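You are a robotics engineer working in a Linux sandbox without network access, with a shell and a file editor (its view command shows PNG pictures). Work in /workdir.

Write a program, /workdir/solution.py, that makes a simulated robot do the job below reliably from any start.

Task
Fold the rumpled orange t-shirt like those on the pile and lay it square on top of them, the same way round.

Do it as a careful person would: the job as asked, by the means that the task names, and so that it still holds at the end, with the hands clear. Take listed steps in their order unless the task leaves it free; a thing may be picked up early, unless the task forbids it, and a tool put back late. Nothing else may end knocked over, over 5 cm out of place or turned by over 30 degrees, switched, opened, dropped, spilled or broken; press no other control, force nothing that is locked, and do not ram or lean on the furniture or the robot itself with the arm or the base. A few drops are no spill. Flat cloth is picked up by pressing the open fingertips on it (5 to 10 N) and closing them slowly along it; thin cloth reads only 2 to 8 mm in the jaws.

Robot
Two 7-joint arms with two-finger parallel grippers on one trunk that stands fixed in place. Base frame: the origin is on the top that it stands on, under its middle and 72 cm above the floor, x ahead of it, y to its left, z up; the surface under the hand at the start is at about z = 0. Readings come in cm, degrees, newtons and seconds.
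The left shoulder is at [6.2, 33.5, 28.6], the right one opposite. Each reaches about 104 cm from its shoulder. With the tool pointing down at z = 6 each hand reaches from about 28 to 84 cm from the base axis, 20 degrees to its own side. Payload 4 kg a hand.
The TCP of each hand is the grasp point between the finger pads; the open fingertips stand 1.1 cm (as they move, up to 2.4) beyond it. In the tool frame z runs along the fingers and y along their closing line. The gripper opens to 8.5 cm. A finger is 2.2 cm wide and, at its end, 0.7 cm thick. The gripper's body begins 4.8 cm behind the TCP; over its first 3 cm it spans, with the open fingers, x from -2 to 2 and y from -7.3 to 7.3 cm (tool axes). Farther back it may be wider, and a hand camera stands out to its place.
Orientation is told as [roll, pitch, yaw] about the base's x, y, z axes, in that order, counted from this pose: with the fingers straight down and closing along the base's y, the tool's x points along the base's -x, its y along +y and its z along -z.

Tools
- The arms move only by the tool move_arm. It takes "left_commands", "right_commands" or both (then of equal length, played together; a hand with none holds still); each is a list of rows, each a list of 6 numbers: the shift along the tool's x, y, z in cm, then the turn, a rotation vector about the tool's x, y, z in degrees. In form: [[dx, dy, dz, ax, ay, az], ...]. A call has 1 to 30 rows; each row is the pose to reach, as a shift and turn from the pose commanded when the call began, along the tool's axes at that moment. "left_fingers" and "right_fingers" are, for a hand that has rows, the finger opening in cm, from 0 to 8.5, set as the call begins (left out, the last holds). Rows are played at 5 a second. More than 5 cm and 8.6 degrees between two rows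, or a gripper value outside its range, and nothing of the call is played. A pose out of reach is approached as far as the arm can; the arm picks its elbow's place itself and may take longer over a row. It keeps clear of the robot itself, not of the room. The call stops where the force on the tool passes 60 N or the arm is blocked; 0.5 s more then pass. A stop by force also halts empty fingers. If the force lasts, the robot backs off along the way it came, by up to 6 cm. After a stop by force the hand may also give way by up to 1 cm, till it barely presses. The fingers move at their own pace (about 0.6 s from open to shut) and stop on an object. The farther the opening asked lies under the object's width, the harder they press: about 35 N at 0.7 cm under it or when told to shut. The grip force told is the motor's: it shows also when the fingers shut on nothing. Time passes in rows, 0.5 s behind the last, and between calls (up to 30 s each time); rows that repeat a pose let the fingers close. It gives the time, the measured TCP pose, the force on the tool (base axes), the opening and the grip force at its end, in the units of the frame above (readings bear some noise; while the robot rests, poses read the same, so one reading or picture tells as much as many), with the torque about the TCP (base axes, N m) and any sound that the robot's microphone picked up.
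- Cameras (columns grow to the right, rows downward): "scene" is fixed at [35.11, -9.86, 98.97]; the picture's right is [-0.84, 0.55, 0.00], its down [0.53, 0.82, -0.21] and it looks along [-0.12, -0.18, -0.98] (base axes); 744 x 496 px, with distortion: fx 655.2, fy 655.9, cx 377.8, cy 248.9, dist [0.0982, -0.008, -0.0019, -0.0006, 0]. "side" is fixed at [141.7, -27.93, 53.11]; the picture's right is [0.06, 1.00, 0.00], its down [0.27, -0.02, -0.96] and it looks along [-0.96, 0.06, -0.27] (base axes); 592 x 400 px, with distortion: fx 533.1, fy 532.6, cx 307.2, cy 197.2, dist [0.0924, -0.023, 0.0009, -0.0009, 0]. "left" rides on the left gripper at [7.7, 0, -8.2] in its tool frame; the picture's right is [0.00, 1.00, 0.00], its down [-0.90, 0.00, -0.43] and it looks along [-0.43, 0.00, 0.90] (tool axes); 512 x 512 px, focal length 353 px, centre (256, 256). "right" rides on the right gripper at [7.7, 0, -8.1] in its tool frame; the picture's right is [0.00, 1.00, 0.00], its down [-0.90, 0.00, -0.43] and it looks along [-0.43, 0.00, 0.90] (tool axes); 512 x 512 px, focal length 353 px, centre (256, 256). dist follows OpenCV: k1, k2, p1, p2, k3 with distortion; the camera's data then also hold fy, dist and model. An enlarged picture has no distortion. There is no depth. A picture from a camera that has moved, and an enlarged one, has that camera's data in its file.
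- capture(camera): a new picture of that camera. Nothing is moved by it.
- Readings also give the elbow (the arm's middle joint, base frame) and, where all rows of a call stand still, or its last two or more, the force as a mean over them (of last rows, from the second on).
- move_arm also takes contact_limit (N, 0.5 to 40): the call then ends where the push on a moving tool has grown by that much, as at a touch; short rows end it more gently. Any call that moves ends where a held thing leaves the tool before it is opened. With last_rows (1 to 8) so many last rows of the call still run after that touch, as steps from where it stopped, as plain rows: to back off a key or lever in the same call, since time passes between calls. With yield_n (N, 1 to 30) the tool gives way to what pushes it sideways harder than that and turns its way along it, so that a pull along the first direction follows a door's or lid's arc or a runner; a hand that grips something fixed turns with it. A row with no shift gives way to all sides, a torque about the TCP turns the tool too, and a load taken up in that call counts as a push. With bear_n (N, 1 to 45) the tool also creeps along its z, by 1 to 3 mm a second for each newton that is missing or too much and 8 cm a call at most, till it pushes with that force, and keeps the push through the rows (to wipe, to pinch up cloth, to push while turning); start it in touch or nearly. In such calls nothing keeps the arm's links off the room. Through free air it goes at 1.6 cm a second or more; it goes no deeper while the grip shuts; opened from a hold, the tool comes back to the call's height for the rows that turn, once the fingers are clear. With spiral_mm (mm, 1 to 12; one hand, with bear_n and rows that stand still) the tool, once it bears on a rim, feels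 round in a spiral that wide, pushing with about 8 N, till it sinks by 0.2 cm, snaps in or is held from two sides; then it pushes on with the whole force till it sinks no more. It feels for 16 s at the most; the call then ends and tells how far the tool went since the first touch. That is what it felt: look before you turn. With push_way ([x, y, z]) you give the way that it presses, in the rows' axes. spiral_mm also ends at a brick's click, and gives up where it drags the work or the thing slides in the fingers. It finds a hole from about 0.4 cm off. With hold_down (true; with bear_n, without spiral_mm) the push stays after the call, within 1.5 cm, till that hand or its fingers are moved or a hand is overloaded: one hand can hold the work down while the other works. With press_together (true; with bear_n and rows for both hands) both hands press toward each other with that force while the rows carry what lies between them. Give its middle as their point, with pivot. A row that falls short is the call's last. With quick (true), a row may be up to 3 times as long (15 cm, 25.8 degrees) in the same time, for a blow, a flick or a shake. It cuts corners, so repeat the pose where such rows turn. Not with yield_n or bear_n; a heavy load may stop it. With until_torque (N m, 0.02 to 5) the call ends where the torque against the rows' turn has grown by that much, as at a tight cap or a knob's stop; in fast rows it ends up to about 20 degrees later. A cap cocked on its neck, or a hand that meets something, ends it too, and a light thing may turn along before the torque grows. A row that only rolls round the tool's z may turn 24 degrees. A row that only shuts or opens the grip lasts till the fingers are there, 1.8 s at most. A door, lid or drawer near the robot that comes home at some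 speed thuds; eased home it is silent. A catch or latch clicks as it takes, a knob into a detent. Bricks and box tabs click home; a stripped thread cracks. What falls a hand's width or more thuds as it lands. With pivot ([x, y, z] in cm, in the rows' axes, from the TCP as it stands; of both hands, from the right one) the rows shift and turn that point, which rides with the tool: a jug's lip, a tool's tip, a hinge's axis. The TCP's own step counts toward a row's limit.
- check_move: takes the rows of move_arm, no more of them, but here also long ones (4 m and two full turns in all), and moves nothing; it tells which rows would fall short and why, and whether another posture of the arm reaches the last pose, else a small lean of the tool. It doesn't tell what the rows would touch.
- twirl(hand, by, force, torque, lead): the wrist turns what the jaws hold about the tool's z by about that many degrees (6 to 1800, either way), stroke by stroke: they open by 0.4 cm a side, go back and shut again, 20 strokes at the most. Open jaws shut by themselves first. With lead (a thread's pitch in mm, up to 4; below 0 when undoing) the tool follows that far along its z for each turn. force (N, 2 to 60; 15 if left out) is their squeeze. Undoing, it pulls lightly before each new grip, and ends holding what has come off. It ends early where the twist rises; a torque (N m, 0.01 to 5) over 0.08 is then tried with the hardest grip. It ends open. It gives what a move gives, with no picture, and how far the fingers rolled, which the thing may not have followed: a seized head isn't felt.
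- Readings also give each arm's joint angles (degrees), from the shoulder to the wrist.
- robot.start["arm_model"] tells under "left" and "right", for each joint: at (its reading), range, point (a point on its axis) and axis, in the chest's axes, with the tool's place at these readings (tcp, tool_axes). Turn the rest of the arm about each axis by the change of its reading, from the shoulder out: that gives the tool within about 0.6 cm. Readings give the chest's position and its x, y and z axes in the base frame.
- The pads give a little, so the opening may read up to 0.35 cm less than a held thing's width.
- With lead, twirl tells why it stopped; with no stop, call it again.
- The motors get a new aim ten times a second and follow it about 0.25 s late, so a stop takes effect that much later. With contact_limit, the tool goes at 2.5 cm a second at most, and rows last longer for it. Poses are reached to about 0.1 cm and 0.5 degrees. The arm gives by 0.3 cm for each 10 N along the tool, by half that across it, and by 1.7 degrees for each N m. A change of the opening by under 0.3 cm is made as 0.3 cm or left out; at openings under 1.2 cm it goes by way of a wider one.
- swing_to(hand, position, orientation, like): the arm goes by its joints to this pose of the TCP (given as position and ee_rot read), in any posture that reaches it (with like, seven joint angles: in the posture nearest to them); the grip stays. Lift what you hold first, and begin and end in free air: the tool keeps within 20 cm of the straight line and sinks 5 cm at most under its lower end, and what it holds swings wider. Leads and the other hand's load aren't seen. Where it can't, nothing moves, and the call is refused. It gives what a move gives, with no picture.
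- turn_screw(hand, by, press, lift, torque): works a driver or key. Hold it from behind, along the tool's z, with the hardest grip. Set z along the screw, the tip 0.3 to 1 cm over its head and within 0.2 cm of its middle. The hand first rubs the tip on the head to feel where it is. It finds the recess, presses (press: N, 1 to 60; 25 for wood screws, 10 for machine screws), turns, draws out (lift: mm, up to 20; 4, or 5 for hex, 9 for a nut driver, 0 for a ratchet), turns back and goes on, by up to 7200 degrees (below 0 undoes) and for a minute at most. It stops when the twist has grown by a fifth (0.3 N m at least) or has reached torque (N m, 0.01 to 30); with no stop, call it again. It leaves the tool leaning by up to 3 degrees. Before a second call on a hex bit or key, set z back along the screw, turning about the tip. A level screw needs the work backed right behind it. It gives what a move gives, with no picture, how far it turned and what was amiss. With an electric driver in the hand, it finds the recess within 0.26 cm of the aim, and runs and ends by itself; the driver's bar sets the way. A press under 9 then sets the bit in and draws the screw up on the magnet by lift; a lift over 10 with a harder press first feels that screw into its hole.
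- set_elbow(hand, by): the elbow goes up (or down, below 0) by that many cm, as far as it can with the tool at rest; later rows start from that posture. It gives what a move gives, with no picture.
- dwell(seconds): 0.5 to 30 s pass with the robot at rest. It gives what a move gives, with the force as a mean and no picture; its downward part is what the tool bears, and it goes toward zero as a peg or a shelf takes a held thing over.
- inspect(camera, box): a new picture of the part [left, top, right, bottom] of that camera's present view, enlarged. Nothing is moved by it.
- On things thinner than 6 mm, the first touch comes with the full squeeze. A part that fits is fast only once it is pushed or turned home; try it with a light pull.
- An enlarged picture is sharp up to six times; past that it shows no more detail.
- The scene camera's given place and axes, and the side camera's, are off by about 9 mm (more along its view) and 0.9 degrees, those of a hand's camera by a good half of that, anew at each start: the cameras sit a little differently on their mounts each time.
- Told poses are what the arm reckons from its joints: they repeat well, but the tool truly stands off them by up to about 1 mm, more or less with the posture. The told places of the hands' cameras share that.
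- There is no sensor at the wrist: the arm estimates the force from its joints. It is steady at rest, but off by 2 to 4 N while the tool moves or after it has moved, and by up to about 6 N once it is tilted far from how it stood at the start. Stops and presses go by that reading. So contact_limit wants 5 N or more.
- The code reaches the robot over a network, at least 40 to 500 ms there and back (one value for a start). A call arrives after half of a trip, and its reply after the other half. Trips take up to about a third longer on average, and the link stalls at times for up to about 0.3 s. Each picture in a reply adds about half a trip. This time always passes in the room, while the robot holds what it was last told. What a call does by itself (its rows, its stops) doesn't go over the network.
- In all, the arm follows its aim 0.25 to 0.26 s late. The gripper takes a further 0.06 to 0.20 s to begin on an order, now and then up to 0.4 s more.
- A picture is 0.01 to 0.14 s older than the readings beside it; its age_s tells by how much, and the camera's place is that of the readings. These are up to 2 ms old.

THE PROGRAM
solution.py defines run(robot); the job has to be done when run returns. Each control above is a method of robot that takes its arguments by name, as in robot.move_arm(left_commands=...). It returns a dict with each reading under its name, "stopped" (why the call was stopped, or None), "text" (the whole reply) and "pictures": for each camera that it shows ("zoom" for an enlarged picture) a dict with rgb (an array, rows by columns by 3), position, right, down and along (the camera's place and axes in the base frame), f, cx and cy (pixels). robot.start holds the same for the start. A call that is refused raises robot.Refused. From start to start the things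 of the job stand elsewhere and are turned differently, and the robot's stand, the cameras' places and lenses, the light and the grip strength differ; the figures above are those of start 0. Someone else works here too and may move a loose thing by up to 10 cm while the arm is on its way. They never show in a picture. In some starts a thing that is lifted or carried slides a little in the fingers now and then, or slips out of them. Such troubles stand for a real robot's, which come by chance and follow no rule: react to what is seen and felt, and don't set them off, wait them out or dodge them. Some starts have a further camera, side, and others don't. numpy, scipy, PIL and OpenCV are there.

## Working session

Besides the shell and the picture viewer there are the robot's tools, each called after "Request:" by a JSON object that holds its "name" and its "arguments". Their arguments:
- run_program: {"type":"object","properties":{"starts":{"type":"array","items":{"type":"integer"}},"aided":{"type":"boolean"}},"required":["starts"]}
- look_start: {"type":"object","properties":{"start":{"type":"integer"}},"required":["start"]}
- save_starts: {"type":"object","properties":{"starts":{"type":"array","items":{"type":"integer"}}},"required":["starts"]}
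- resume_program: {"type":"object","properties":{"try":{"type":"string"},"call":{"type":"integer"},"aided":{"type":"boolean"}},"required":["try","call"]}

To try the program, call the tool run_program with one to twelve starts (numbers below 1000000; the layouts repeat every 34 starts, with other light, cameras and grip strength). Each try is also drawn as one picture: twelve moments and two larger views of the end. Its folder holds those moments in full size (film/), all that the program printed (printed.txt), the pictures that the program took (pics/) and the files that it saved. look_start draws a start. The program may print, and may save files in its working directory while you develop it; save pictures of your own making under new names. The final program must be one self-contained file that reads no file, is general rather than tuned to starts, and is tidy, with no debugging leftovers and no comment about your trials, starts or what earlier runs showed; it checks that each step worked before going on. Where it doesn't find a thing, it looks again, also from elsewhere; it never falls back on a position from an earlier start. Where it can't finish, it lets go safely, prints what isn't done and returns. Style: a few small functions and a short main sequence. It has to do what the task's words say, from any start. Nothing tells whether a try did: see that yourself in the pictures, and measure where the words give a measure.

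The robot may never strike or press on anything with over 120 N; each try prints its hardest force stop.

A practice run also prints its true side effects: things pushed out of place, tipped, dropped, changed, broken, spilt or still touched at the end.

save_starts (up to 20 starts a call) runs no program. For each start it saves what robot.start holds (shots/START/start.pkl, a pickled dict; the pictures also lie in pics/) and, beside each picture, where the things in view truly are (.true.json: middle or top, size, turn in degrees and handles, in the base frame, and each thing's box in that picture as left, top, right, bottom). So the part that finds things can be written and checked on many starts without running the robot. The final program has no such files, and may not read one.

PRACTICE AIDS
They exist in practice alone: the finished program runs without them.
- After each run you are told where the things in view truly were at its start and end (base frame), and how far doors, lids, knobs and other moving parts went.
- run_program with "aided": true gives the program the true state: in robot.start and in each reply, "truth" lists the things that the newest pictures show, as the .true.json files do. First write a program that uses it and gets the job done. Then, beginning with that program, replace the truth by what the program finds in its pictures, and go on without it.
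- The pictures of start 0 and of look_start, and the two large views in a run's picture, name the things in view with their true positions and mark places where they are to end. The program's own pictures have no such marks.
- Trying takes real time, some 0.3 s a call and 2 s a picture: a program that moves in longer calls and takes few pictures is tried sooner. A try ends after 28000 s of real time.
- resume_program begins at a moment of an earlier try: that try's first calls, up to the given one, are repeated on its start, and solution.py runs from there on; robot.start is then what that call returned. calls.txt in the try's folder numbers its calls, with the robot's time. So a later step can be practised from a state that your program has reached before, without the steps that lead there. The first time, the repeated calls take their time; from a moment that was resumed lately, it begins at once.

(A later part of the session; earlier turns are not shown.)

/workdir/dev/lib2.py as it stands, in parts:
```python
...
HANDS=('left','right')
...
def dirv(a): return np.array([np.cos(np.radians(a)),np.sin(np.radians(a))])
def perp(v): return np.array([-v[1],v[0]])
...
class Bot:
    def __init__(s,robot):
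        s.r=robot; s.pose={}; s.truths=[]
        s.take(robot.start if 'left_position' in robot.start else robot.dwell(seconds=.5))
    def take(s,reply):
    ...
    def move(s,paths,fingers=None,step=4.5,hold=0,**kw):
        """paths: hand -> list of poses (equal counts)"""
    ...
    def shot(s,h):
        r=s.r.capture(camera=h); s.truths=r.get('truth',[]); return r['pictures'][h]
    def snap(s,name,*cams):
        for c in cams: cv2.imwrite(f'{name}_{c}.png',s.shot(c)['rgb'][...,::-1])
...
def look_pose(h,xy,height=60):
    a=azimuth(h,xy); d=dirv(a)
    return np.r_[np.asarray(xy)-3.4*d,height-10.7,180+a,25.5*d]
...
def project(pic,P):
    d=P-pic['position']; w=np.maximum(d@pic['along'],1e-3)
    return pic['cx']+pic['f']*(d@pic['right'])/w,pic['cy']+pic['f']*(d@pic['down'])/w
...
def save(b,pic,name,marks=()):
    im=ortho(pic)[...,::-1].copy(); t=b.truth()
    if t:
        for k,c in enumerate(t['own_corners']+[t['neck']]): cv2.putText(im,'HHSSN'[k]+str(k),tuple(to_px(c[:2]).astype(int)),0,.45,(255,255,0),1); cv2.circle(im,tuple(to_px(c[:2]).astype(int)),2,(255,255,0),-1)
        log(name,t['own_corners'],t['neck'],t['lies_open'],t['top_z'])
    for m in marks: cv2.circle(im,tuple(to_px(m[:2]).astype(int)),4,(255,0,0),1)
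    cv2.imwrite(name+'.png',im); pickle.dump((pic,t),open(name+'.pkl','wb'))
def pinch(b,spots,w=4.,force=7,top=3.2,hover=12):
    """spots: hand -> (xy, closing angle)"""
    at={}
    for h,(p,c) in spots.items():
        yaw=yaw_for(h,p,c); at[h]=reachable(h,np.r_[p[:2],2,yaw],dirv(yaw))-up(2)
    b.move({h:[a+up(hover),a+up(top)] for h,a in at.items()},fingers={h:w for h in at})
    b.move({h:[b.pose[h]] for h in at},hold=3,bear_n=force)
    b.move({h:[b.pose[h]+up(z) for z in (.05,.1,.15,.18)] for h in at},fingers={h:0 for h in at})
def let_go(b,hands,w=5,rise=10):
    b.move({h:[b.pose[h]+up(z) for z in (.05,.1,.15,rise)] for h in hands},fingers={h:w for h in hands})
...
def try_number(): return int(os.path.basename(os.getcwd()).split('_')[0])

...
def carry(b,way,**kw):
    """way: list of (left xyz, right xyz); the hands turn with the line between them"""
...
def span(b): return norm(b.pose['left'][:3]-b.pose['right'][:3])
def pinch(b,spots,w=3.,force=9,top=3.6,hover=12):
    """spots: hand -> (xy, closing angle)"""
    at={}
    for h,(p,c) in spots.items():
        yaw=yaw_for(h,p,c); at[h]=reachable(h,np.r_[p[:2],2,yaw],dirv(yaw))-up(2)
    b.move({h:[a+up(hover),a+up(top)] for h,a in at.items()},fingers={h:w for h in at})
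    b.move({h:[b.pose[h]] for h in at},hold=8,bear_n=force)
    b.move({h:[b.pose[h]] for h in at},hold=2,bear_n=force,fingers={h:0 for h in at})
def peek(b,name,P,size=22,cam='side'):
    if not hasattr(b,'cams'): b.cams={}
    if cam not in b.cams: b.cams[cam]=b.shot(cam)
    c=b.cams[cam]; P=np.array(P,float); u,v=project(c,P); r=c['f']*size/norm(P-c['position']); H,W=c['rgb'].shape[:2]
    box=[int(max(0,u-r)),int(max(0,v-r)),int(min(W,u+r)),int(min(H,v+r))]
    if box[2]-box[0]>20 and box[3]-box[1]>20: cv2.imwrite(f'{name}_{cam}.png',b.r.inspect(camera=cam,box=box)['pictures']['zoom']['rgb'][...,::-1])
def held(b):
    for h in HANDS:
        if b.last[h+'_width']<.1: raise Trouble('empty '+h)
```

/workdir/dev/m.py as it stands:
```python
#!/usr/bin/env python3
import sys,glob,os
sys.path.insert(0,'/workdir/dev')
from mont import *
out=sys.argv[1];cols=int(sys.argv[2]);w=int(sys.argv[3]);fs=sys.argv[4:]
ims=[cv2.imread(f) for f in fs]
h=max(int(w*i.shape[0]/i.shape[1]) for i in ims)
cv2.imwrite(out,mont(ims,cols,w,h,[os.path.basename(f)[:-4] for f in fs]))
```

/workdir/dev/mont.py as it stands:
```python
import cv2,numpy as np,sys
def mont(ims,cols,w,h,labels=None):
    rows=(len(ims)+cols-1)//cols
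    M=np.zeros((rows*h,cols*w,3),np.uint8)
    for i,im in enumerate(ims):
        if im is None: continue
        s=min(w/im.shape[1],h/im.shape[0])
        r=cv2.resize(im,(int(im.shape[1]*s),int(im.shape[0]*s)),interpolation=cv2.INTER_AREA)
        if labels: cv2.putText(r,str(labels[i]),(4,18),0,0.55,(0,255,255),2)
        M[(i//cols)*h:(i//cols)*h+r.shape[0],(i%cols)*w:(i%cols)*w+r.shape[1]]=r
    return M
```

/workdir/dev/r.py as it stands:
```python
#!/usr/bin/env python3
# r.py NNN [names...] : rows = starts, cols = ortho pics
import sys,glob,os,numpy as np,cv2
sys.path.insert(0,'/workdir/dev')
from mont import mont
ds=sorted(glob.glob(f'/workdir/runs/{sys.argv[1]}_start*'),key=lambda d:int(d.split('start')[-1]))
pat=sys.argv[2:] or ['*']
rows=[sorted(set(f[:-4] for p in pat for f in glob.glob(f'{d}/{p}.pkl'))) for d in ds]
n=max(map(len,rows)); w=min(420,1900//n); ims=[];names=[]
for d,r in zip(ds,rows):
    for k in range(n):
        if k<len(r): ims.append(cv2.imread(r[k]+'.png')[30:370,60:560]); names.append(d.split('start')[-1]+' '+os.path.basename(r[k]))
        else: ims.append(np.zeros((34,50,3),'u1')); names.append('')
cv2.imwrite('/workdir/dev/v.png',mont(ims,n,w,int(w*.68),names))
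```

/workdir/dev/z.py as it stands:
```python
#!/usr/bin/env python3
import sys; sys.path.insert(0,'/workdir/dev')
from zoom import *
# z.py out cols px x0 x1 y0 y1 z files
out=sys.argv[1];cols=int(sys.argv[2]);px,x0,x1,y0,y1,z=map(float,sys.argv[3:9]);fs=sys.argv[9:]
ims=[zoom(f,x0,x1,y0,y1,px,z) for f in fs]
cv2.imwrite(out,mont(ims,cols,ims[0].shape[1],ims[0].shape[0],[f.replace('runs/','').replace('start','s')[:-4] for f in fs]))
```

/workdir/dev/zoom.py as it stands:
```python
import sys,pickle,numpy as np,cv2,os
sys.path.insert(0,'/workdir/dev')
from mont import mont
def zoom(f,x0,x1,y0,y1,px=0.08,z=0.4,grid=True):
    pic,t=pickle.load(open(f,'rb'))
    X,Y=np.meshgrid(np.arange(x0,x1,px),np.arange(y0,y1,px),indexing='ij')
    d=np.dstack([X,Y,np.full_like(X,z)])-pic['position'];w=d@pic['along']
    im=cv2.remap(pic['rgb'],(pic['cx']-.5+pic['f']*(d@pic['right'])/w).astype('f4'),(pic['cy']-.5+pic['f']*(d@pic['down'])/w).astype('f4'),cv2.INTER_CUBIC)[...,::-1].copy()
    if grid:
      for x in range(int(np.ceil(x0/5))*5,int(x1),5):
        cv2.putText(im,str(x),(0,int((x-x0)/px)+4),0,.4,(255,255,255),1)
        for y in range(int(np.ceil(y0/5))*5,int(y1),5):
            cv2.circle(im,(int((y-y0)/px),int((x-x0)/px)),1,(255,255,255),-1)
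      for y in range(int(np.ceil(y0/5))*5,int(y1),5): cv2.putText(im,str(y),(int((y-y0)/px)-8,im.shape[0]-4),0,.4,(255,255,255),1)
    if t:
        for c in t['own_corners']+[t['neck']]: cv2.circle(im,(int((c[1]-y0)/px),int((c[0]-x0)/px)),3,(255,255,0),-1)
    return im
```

```bash
cd /workdir; R=runs/011_start1; cat $R/log.txt | cut -c1-150; python3 dev/z.py dev/v2.png 1 0.07 8 45 14 52 6 $R/i_end.pkl; python3 dev/m.py dev/v.png 4 470 $R/h0*.png $R/h1*.png $R/h2_left.png $R/h3_left.png dev/v2.png $R/j*.png
```

```text
  mv l [ 43.2  -5.3   4.  179.9  -0.2   0.4] err 0.16 F [0.0, -0.2, -1.2] w 4.52 n 17 t 142.4(+4.2) real 5  [ 32  50 -23  85  24  49 -64]
  mv r [ 27.6  -5.4   4.  179.8  -0.2  -0.1] err 0.06 F [0.2, -2.7, 1.0] w 4.52 n 17 t 142.4(+4.2) real 5  [ 40  34 -15 123  20  24 -72]
  mv l [ 43.2  -5.5   2.5 179.8   0.1   0.1] err 1.45 F [-0.3, 0.4, 9.7] w 4.6 n 9 t 144.9(+2.5) real 18  [ 32  51 -22  86  25  47 -64]
  mv r [ 27.6  -5.4   2.5 179.7  -0.   -0.1] err 1.49 F [-0.6, -3.4, 9.0] w 4.56 n 9 t 144.9(+2.5) real 18  [ 41  36 -13 124  21  21 -73]
  mv l [ 43.3  -5.5   2.8 180.2   0.3  -0.1] err 0.23 F [0.5, 0.1, 10.0] w 0.33 n 3 t 148.0(+3.1) real 26  [ 32  51 -22  86  24  46 -65]
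  mv r [ 27.8  -5.2   2.8 180.    0.3   0.5] err 0.41 F [1.8, 1.8, 9.9] w 0.64 n 3 t 148.0(+3.1) real 26  [ 41  35 -13 124  21  21 -73]
  mv l [ 43.3  -5.4  13.3 181.1  -0.1   0.1] err 0.69 F [0.7, -0.4, -1.6] w 0.33 n 3 t 149.2(+1.2) real 11  [ 31  42 -25  81  19  60 -61]
  mv r [ 27.4  -5.7  13.5 180.9  -0.3   0.3] err 0.56 F [-0.1, -0.2, 2.6] w 0.6 n 3 t 149.2(+1.2) real 11  [ 33  21 -23 119  12  41 -63]
  mv l [ 43.5  -5.5  32.  180.    0.    0. ] err 0.05 F [-0.3, -0.6, -2.1] w 0.33 n 5 t 151.7(+2.5) real 13  [ 32  34 -28  59  15  89 -56]
  mv r [ 27.3  -5.4  32.  180.   -0.2   0.2] err 0.15 F [-1.6, -1.0, -0.3] w 0.6 n 5 t 151.7(+2.5) real 13  [ 29   7 -25  97   3  76 -55]
  mv l [ 16.9  40.3  27.1 270.4   0.2   0.2] err 0.14 F [0.3, 0.5, -1.7] w 0.33 n 16 t 156.2(+4.5) real 31  [-15 -25   9 130   4  73 -67]
  mv r [ 17.1  24.2  26.9 270.   -0.2  -0.3] err 0.15 F [0.5, 1.1, 2.1] w 0.6 n 16 t 156.2(+4.5) real 31  [ 62  45 -40  54  27  88  -4]
  mv l [ 37.9  40.3   7.9 270.3  -0.2   0.3] err 0.11 F [0.1, 0.3, -0.2] w 0.33 n 8 t 159.2(+3.0) real 22  [ -9  25   3 126  -2  28 -74]
  mv r [ 38.   24.4   8.1 270.   -0.4  -0.3] err 0.13 F [-0.4, -0.7, 1.8] w 0.6 n 8 t 159.2(+3.0) real 22  [ 48  64 -36  49  33  74  14]
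  mv l [ 37.9  40.3  18.1 270.3  -0.    0.3] err 0.12 F [1.3, -0.7, -1.8] w 3.0 n 6 t 161.9(+2.7) real 19  [ -8  12   5 119  -1  48 -76]
  mv r [ 38.   24.4  18.1 270.1  -0.3  -0.2] err 0.08 F [-2.0, 0.8, -1.9] w 3.0 n 6 t 161.9(+2.7) real 19  [ 50  59 -38  40  32  87  16]
  mv r [ 39.9 -20.1  35.2 199.9   0.4   0.1] err 0.23 F [-0.6, -0.9, 1.5] w 8.52 n 13 t 165.2(+3.3) real 4  [ -3   8 -28  90   3  81  -5]
  mv l [ 23.5  32.5  34.3 177.8  10.5  -0.6] err 0.14 F [1.3, -0.3, -2.0] w 8.52 n 13 t 165.2(+3.3) real 4  [  7 -27   3 119   1  77  -2]
i_end [[17.4, 21.7, 4.7], [21.3, 43.6, 3.5], [17.9, 37.5, 5.2], [24.7, 31.4, 4.7]] [17.1, 31.4, 4.7] 0.32 7.6
  mv l [ 19.8  39.9  10.  269.9  -0.3 -30.4] err 0.18 F [1.5, 0.1, -2.5] w 6.04 n 15 t 169.3(+4.1) real 3  [-28  28  40 139 -35  54   9]
  mv r [ 19.9  24.8   9.8 269.8  -0.1  -0.4] err 0.20 F [-0.9, 1.8, -0.7] w 6.04 n 15 t 169.3(+4.1) real 3  [ 58  56 -39  67  34  68  -8]
  mv l [ 19.9  38.    6.9 269.9   0.1 -30.2] err 3.60 F [2.1, 2.2, 5.5] w 6.08 n 9 t 171.8(+2.5) real 17  [-30  33  35 144 -44  47  17]
  mv r [ 20.1  24.8   6.5 269.5   0.5  -0.4] err 3.32 F [1.3, -4.0, 10.0] w 6.12 n 9 t 171.8(+2.5) real 17  [ 59  58 -37  69  36  64  -9]
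  mv l [ 20.   37.9   7.3 270.   -2.3 -31.8] err 0.44 F [4.3, 0.5, 16.4] w 0.85 n 3 t 173.7(+1.9) real 27  [-28  34  36 141 -41  50  12]
  mv r [ 20.3  25.1   7.  269.8   0.4   0.5] err 0.60 F [4.0, -0.5, 17.6] w 0.68 n 3 t 173.7(+1.9) real 27  [ 58  57 -38  69  35  63  -9]
  mv l [ 28.   37.9  18.5 270.2  -3.  -31.4] err 0.78 F [-1.1, 0.1, -3.3] w 0.75 n 4 t 175.9(+2.2) real 29  [-10  18  39 125 -29  71 -21]
  mv r [ 28.   24.9  17.8 269.8  -0.3  -0.3] err 1.27 F [0.9, -0.4, 1.1] w 0.64 n 4 t 175.9(+2.2) real 29  [ 54  54 -39  54  31  81   4]
{'name': 'orange t-shirt', 'centre': [30.5, 32.9, 10.1], 'corners': [[39.3, 22.3, 6.0], [37.1, 43.6, 5.4], [24.0, 44.1, 18.3], [25.8, 20.1, 14.9]], 't
```

View /workdir/dev/v.png

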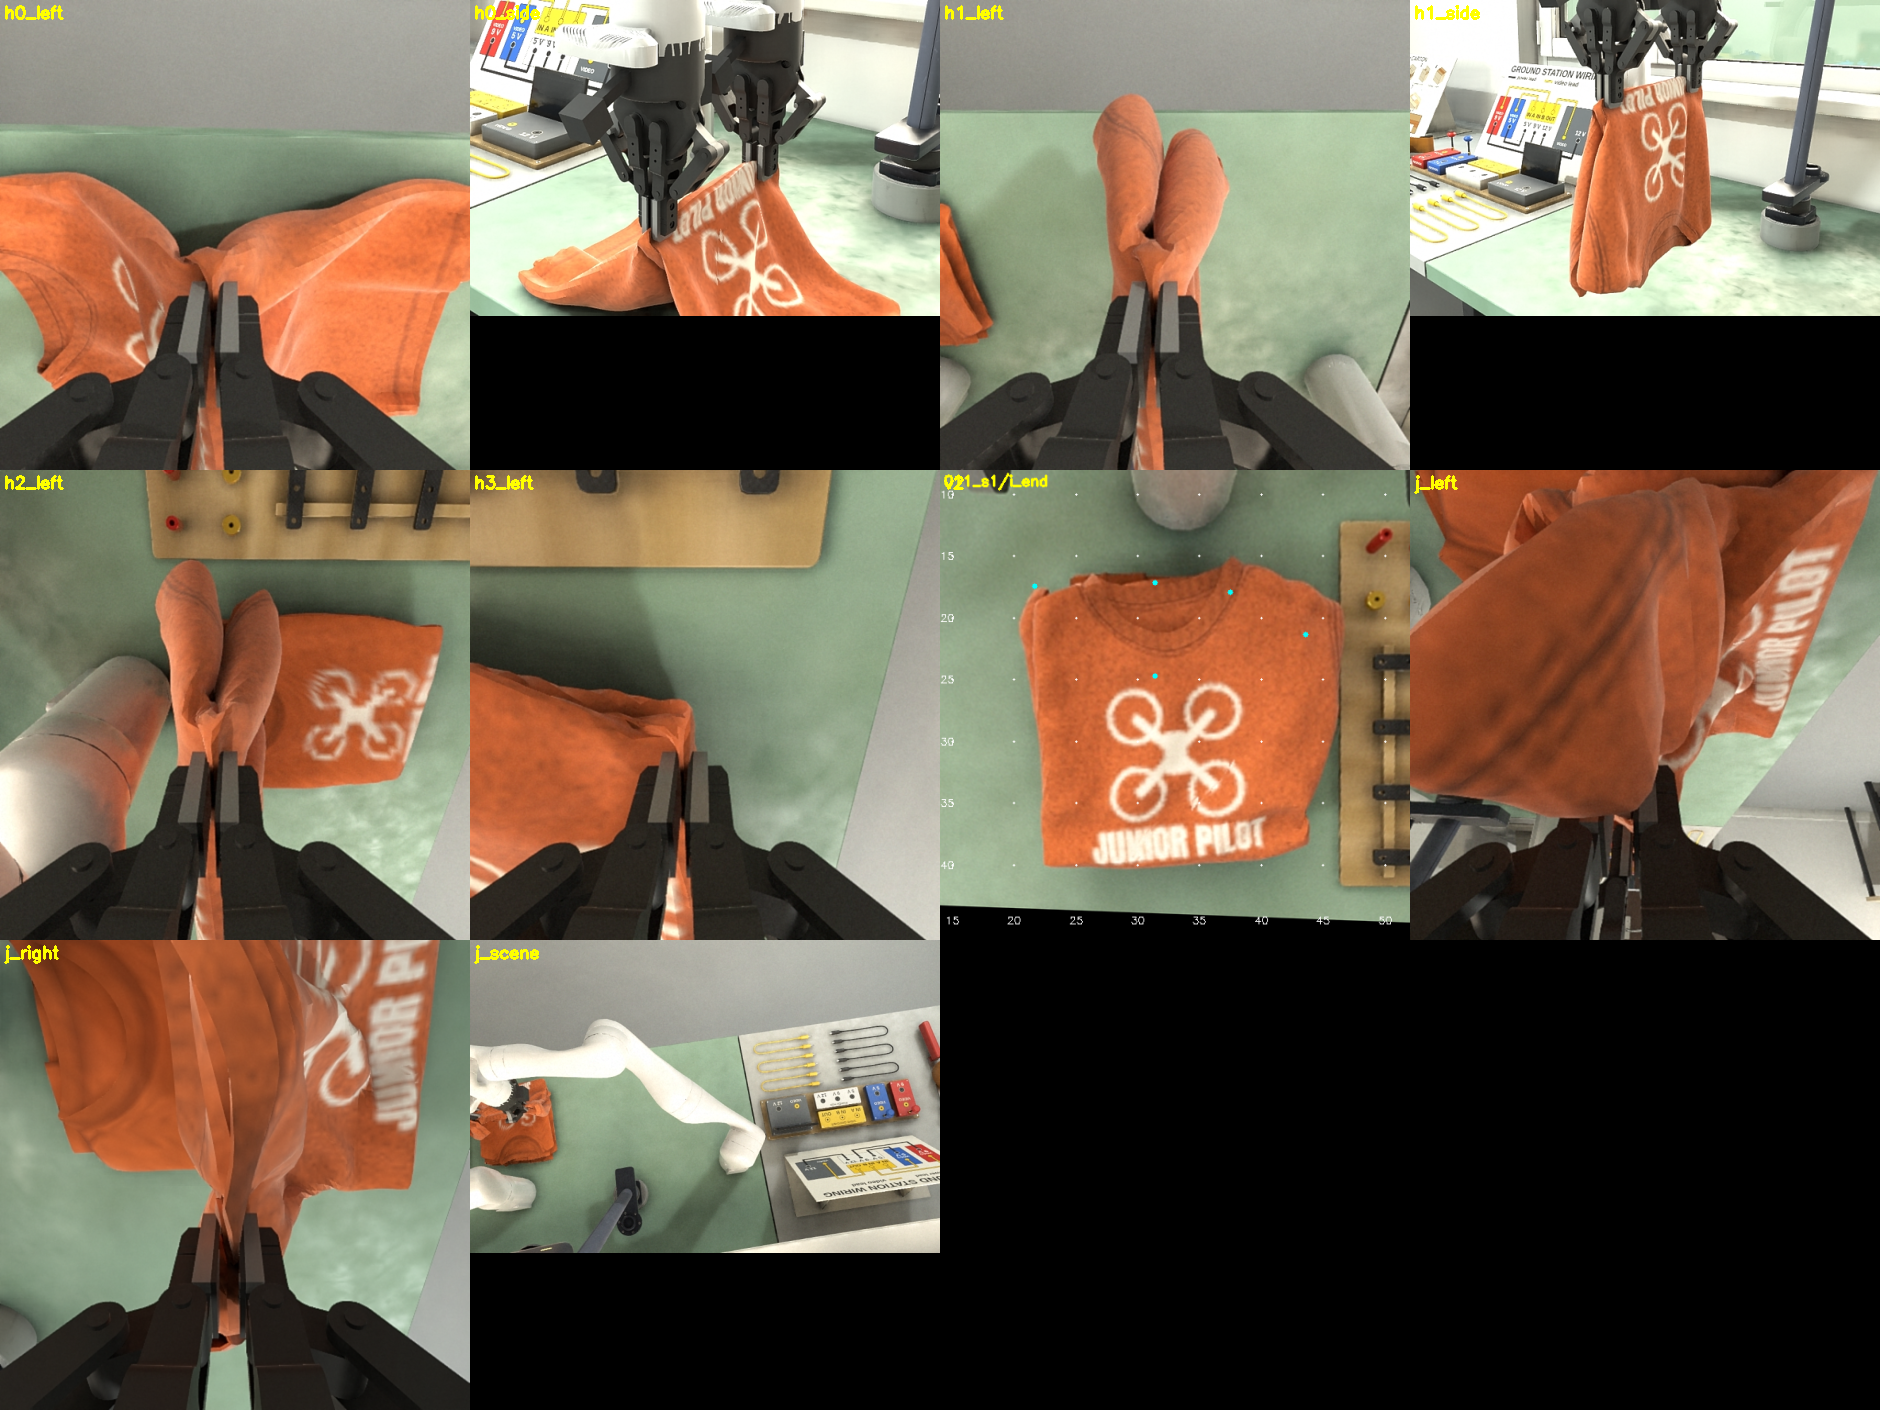

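```bash
cd /workdir && cat >> dev/lib2.py <<'E'
def stereo(b,name,c,h='left',H=42,base=14):
    pics=[]; p=look_pose(h,c,H); d=np.r_[perp(dirv(p[3])),0,0,0,0]
    for k in (-.5,.5,0):
        b.move({h:[p+k*base*d]},fingers={h:8.5},hold=1); pics.append(b.shot(h))
    save(b,pics[-1],name); pickle.dump(pics,open(name+'.st','wb'))
E
cat > dev/hm.py <<'E'
#!/usr/bin/env python3
import sys,pickle,numpy as np,cv2
sys.path.insert(0,'/workdir/dev')
from mont import mont
def warp(pic,X,Y,z):
    d=np.dstack([X,Y,np.zeros_like(X)+z])-pic['position'];w=d@pic['along']
    return cv2.remap(pic['rgb'],(pic['cx']-.5+pic['f']*(d@pic['right'])/w).astype('f4'),(pic['cy']-.5+pic['f']*(d@pic['down'])/w).astype('f4'),cv2.INTER_LINEAR).astype('f4')
def height(pics,X,Y,zs):
    cost=[]
    for z in zs:
        I=[warp(p,X,Y,z).sum(2) for p in pics]
        I=[cv2.GaussianBlur(i,(0,0),1)-cv2.GaussianBlur(i,(0,0),6) for i in I]
        I=[i/np.sqrt(cv2.GaussianBlur(i*i,(0,0),4)+4) for i in I]
        cost.append(cv2.GaussianBlur(np.std(I,axis=0),(0,0),4))
    return cv2.medianBlur(zs[np.argmin(cost,0)].astype('f4'),5)
def show(f,half=(19,19),px=.1):
    pics=pickle.load(open(f,'rb')); p=pics[-1]; c=p['position']-p['along']*p['position'][2]/p['along'][2]; c=np.round(c)
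    X,Y=np.meshgrid(np.arange(c[0]-half[0],c[0]+half[0],px),np.arange(c[1]-half[1],c[1]+half[1],px),indexing='ij')
    Z=height(pics,X,Y,np.arange(-.6,9,.15)); im=warp(p,X,Y,cv2.GaussianBlur(Z,(0,0),3))[...,::-1].astype('u1').copy()
    col=cv2.applyColorMap(np.clip(Z/9*255,0,255).astype('u1'),cv2.COLORMAP_TURBO)
    for i in range(15,Z.shape[0],35):
        for j in range(15,Z.shape[1],35): cv2.putText(col,'%.1f'%Z[i,j],(j-12,i+4),0,.35,(255,255,255) if Z[i,j]<2 else (0,0,0),1)
    for x in range(int(X.min()//5+1)*5,int(X.max()),5):
        cv2.putText(im,str(x),(0,int((x-X.min())/px)+4),0,.4,(255,255,255),1)
        for y in range(int(Y.min()//5+1)*5,int(Y.max()),5):
            cv2.circle(im,(int((y-Y.min())/px),int((x-X.min())/px)),1,(255,255,255),-1); cv2.putText(im,str(y),(int((y-Y.min())/px)-8,im.shape[0]-4),0,.4,(255,255,255),1)
    return np.hstack([im,col])
if __name__=='__main__':
    ims=[show(f) for f in sys.argv[3:]]; k=min(1.3,1900/int(sys.argv[2])/ims[0].shape[1])
    cv2.imwrite(sys.argv[1],mont(ims,int(sys.argv[2]),int(ims[0].shape[1]*k),int(ims[0].shape[0]*k),[f.replace('runs/','') for f in sys.argv[3:]]))
E
cat > solution.py <<'E'
import sys,os
sys.path.insert(0,'/workdir/dev')
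from lib2 import *
def job(b):
    V=try_number()%2
    px,py,xn=27,32.3,24.6; ym=-5.8
    if V==0: stereo(b,'g',[35,-5])
    w=[7,5.5][V]
    pinch(b,{'left':([xn+18.2,ym],90),'right':([xn+3,ym],90)},w=w,force=[10,14][V],top=3.6); held(b)
    L=span(b)+.3
    def both(x,y,z,a): d=np.r_[dirv(a),0]*L/2; return np.array([x,y,z])+d,np.array([x,y,z])-d
    carry(b,[both(xn+10.6,ym,31,0)]); peek(b,'h1',[35,ym,20]); b.snap('h1','left')
    carry(b,[both(xn+8,ym+(py-ym)*k,31,90*k) for k in (.33,.67)]+[both(px-11,py,31,90),both(px-11,py,26,90)])
    carry(b,[both(px-2,py,21,90),both(px+6,py,12,90),both(px+12-w/2,py,8,90)]); b.snap('h3','left','right')
    let_go(b,HANDS,w=3)
    b.move({'right':[[40,-20,35,200]],'left':[look_pose('left',[px,py],45)]},fingers={'left':8.5,'right':8.5})
    stereo(b,'i_end',[px,py])
def run(robot):
    b=Bot(robot)
    try: job(b)
    except Trouble as e: print('trouble',e,b.last['clock'])
E
```

```text
(no output)
```

Request:
{"name": "resume_program", "arguments": {"try": "010_start1", "call": 48, "aided": true}}

```text
start 1: the program ran to its end; ended at 178 s after 25 calls; force stops 0; side effects: none; picture: runs/012_start1/film.png
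truly, at the start (base frame, cm): orange t-shirt middle [20.8, -14.1, 3.3], its own corners (two of the hem, then the upper outer ends) [[24.6, -10.6, 3.5], [24.8, -13.1, 0.1], [19.0, -17.7, 0.1], [21.8, -2.1, 1.1]], the middle of its top edge [14.9, -11.7, 0.2], 17% lying open
truly, at the end (base frame, cm): orange t-shirt middle [27.1, 32.8, 5.4], its own corners (two of the hem, then the upper outer ends) [[15.6, 22.3, 4.9], [17.3, 41.0, 5.1], [20.3, 32.1, 4.7], [22.9, 32.0, 4.6]], the middle of its top edge [15.9, 33.0, 4.6], 29% lying open; folded orange t-shirt middle [27.0, 32.3, 3.1], turned 91.0 degrees; folded orange t-shirt middle [26.2, 31.8, 1.0], turned 89.0 degrees; thumb nut middle [17.5, 50.2, 1.2], turned -90.0 degrees; red spacer middle [12.5, 50.2, 2.1], turned 90.0 degrees; thumb nut middle [17.5, 54.2, 1.2], turned -90.0 degrees; red spacer middle [12.5, 54.2, 2.1], turned 90.0 degrees; arm parts board middle [26.8, 56.2, 1.1], turned 90.0 degrees; blue motor arm middle [23.1, 56.6, 3.5], turned 90.0 degrees; orange motor arm middle [28.9, 56.6, 3.5], turned 90.0 degrees; thumb nut middle [17.5, 58.2, 1.2], turned -90.0 degrees; red spacer middle [12.5, 58.2, 2.1], turned 90.0 degrees; blue motor arm middle [34.7, 56.6, 3.5], turned 90.0 degrees; thumb nut middle [17.5, 62.2, 1.2], turned -90.0 degrees; orange motor arm middle [40.5, 56.6, 3.5], turned 90.0 degrees; red spacer middle [12.5, 62.2, 2.1], turned 90.0 degrees
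```

Request:
{"name": "resume_program", "arguments": {"try": "010_start1", "call": 48, "aided": true}}

```text
start 1: the program ran to its end; ended at 169 s after 19 calls; force stops 0; side effects: none; picture: runs/013_start1/film.png
truly, at the start (base frame, cm): orange t-shirt middle [20.8, -14.1, 3.3], its own corners (two of the hem, then the upper outer ends) [[24.6, -10.6, 3.5], [24.8, -13.1, 0.1], [19.0, -17.7, 0.1], [21.8, -2.1, 1.1]], the middle of its top edge [14.9, -11.7, 0.2], 17% lying open
truly, at the end (base frame, cm): orange t-shirt middle [26.8, 32.9, 5.3], its own corners (two of the hem, then the upper outer ends) [[16.3, 20.3, 4.9], [16.5, 41.5, 5.1], [19.7, 32.3, 4.8], [22.5, 30.8, 4.7]], the middle of its top edge [15.3, 33.8, 5.1], 31% lying open; folded orange t-shirt middle [27.0, 32.3, 3.1], turned 91.0 degrees; folded orange t-shirt middle [26.2, 31.8, 1.0], turned 89.0 degrees; thumb nut middle [17.5, 50.2, 1.2], turned -90.0 degrees; red spacer middle [12.5, 50.2, 2.1], turned 90.0 degrees; thumb nut middle [17.5, 54.2, 1.2], turned -90.0 degrees; red spacer middle [12.5, 54.2, 2.1], turned 90.0 degrees; arm parts board middle [26.8, 56.2, 1.1], turned 90.0 degrees; blue motor arm middle [23.1, 56.6, 3.5], turned 90.0 degrees; orange motor arm middle [28.9, 56.6, 3.5], turned 90.0 degrees; thumb nut middle [17.5, 58.2, 1.2], turned -90.0 degrees; red spacer middle [12.5, 58.2, 2.1], turned 90.0 degrees; blue motor arm middle [34.7, 56.6, 3.5], turned 90.0 degrees; orange motor arm middle [40.5, 56.6, 3.5], turned 90.0 degrees; red spacer middle [12.5, 62.2, 2.1], turned 90.0 degrees
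```

```bash
cd /workdir; for R in runs/012_start1 runs/013_start1; do grep -E "w 0\.|i_end" $R/log.txt | cut -c1-130; done; python3 dev/hm.py dev/v1.png 2 runs/012_start1/*.st runs/013_start1/*.st; python3 dev/m.py dev/v2.png 6 316 runs/01[23]_start1/h{1_side,1_left,3_left}.png; cat > dev/vs.py <<'E'
import cv2,numpy as np,sys
I=[cv2.imread(f) for f in sys.argv[1:]]; w=max(i.shape[1] for i in I)
cv2.imwrite('/workdir/dev/v.png',np.vstack([np.pad(i,((0,0),(0,w-i.shape[1]),(0,0))) for i in I]))
E
python3 dev/vs.py dev/v1.png dev/v2.png
```

```text
  mv l [ 43.   -5.2   2.8 178.5   1.4  -2.4] err 0.94 F [-2.6, 16.0, 9.9] w 0.72 n 3 t 156.1(+6.0) real 67  [ 33  49 -20  90  22  
  mv r [ 27.8  -6.4   2.9 176.4   0.1   2.7] err 0.73 F [4.1, -17.3, 9.8] w 0.75 n 3 t 156.1(+6.0) real 67  [ 38  34 -13 127  20  
  mv l [ 43.4  -7.6  30.4 175.8   0.1   0.2] err 1.99 F [-0.8, 0.0, -2.5] w 0.68 n 7 t 159.0(+2.9) real 30  [ 35  37 -26  58  15  
  mv r [ 27.3  -4.   30.7 175.6   0.1   0.2] err 1.85 F [1.7, -0.4, -1.8] w 0.72 n 7 t 159.0(+2.9) real 30  [ 32   9 -24  97   3  
  mv l [ 16.   40.1  26.  278.7  -0.3  -0. ] err 0.06 F [0.2, -0.8, -0.6] w 0.64 n 18 t 164.0(+5.0) real 48  [ -9 -26  13 133   6 
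  mv r [ 16.   24.5  25.9 278.1  -0.4   0. ] err 0.07 F [1.5, -1.3, -0.6] w 0.72 n 18 t 164.0(+5.0) real 48  [ 63  45 -40  55  27 
  mv l [ 35.5  40.    8.  278.6  -0.4   0. ] err 0.06 F [-0.5, 0.2, 1.1] w 0.68 n 8 t 166.2(+2.2) real 39  [ -6  23   8 130  -7  2
  mv r [ 35.5  24.6   8.  278.4  -0.5  -0.2] err 0.03 F [-0.8, -1.7, 0.7] w 0.72 n 8 t 166.2(+2.2) real 39  [ 49  63 -36  52  33  
i_end [[15.6, 22.3, 4.9], [17.3, 41.0, 5.1], [20.3, 32.1, 4.7], [22.9, 32.0, 4.6]] [15.9, 33.0, 4.6] 0.29 8.1
  mv l [ 43.   -5.7   2.8 180.    0.2   0. ] err 0.97 F [-1.2, 2.7, 10.9] w 0.44 n 3 t 148.0(+3.2) real 42  [ 33  51 -22  86  24  
  mv r [ 27.6  -5.6   2.8 180.   -0.2   0.1] err 1.07 F [2.0, -4.5, 12.0] w 0.56 n 3 t 148.0(+3.2) real 42  [ 41  35 -13 124  21  
  mv l [ 42.9  -5.8  30.3 180.4  -0.2   0.3] err 0.75 F [0.2, -0.2, -1.7] w 0.44 n 7 t 150.3(+2.3) real 26  [ 32  35 -28  62  15  
  mv r [ 27.4  -6.   30.5 180.4  -0.3  -0. ] err 0.52 F [0.7, 0.0, 0.0] w 0.56 n 7 t 150.3(+2.3) real 26  [ 29   7 -25  99   3  73
  mv l [ 16.   40.1  25.9 269.9  -0.2   0. ] err 0.16 F [1.2, -0.6, -1.8] w 0.44 n 16 t 155.1(+4.8) real 45  [-16 -25  10 133   4 
  mv r [ 16.1  24.5  26.  269.7   0.1  -0. ] err 0.11 F [-0.3, -0.2, -2.4] w 0.56 n 16 t 155.1(+4.8) real 45  [ 63  45 -39  55  27
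  mv l [ 36.3  40.1   8.1 269.8  -0.3  -0.1] err 0.09 F [-1.6, -1.1, 0.7] w 0.44 n 8 t 157.3(+2.2) real 32  [-10  23   3 129  -3  
  mv r [ 36.2  24.4   8.  269.7  -0.1  -0.3] err 0.11 F [-1.1, 0.4, 2.8] w 0.56 n 8 t 157.3(+2.2) real 32  [ 49  63 -35  52  33  7
i_end [[16.3, 20.3, 4.9], [16.5, 41.5, 5.1], [19.7, 32.3, 4.8], [22.5, 30.8, 4.7]] [15.3, 33.8, 5.1] 0.31 7.4
```

View /workdir/dev/v.png

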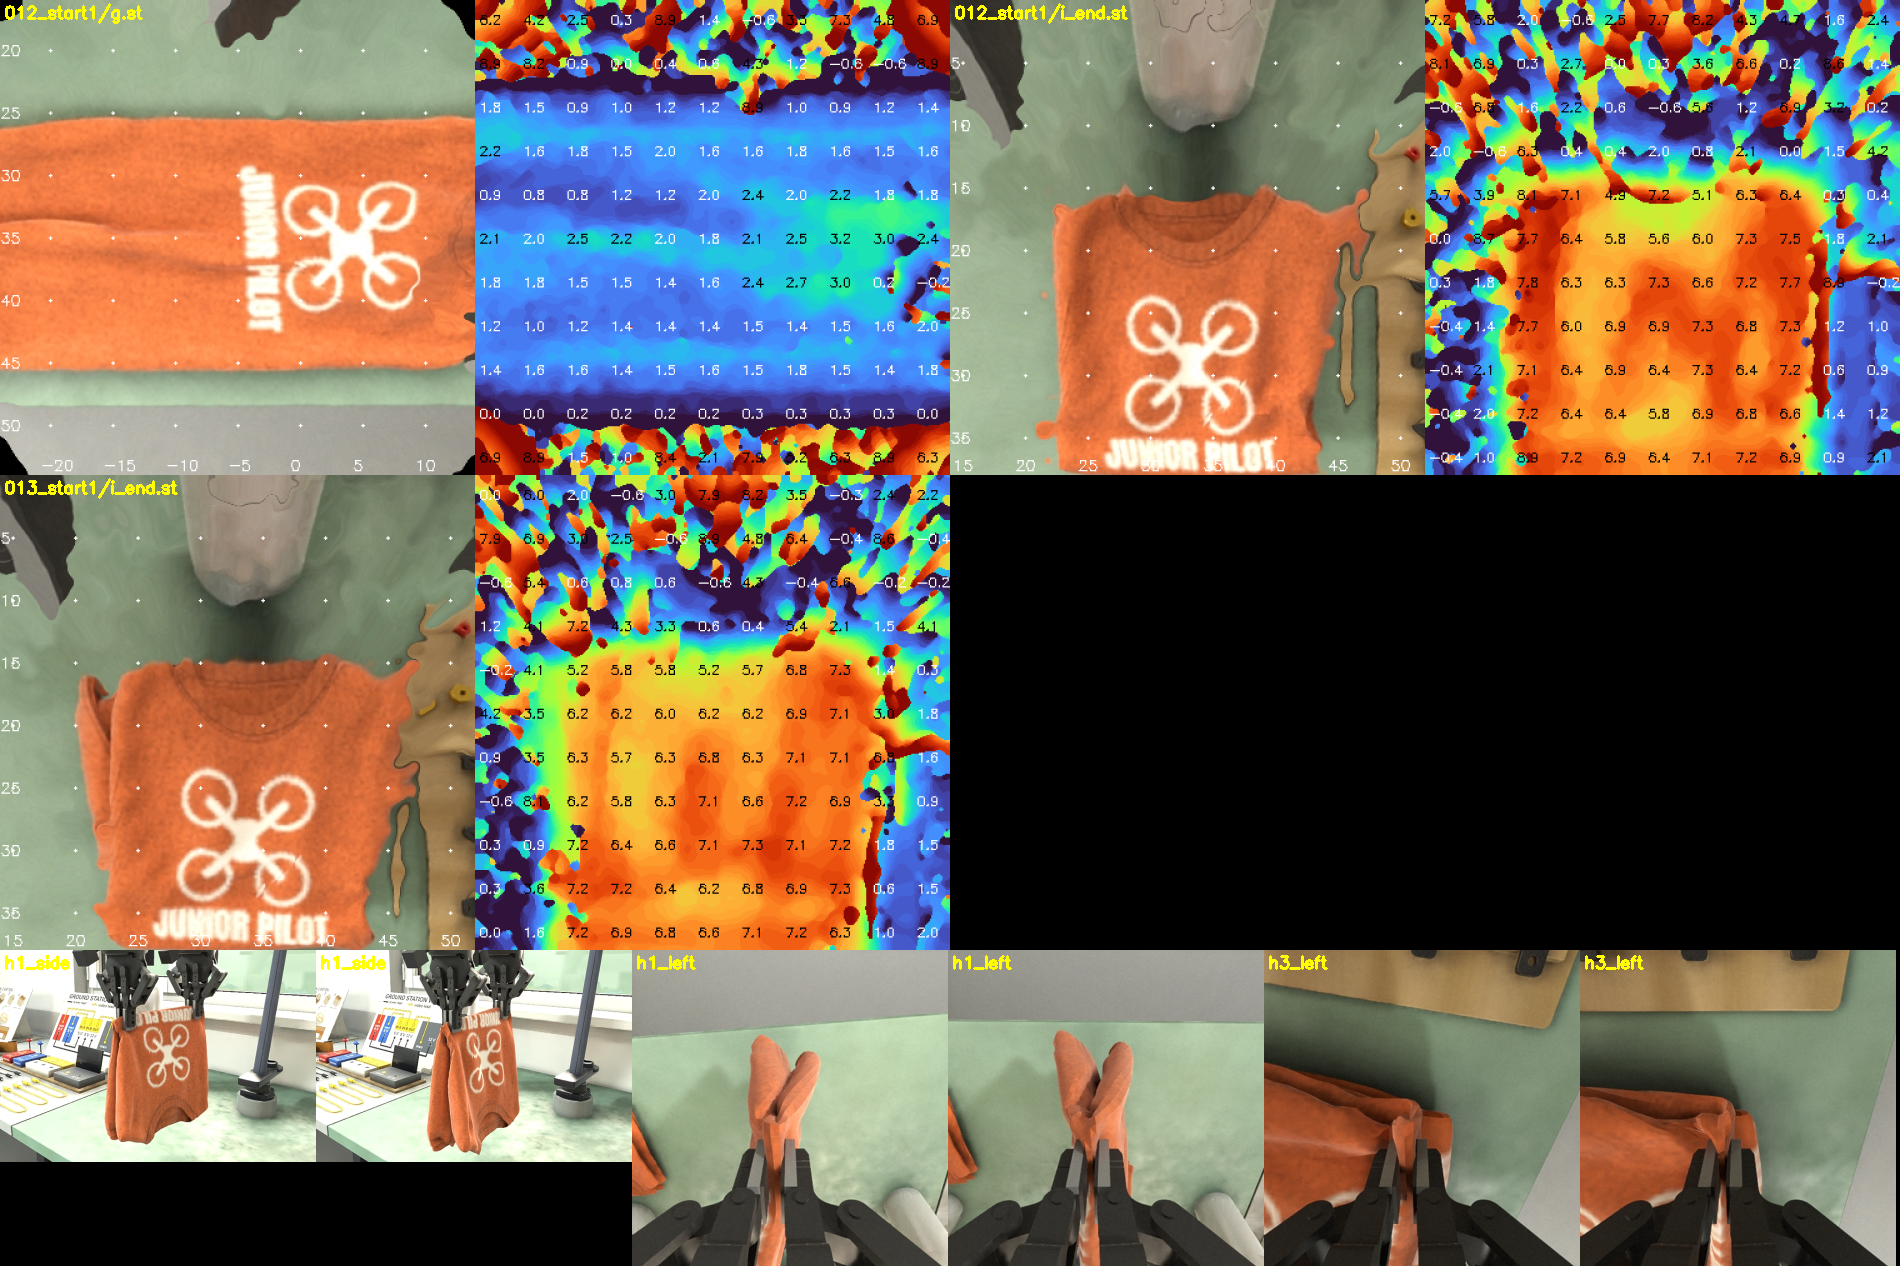

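```bash
cd /workdir
cd dev && cat > /tmp/a.py <<'E'
import sys,glob; sys.path.insert(0,'/workdir/dev')
from lib2 import *
from mont import mont
ims=[];names=[]
for f in sorted(glob.glob('/workdir/runs/*/*diag*.pkl')):
    pic,t=pickle.load(open(f,'rb'))
    if not t: continue
    H=np.array(t['own_corners'][1][:2])
    X,Y=np.meshgrid(H[0]+np.arange(-42,8,.16),H[1]+np.arange(-6,58,.16),indexing='ij')
    u,v=project(pic,np.dstack([X,Y,np.full_like(X,.4)]))
    im=cv2.remap(pic['rgb'],u.astype('f4'),v.astype('f4'),1)[...,::-1].copy()
    P=lambda a,d:(int((a+6)/.16),int((42-d)/.16))
    for a in range(0,60,10):
        for d in range(0,41,10): cv2.circle(im,P(a,d),2,(255,255,255),-1)
    cv2.line(im,P(0,0),P(*(46*dirv(41))),(255,0,0),1)
    ims.append(im);names.append(f[14:26])
cv2.imwrite('v.png',mont(ims,4,400,313,names))
E
python3 /tmp/a.py; ls ../runs/006_start0
```

```text
a_pile.pkl
a_pile.png
b_heap.pkl
b_heap.png
c_tail0.pkl
c_tail0.png
c_tail1.pkl
c_tail1.png
calls.txt
d_diag.pkl
d_diag.png
film
film.png
log.txt
pics
printed.txt
solution.py
```

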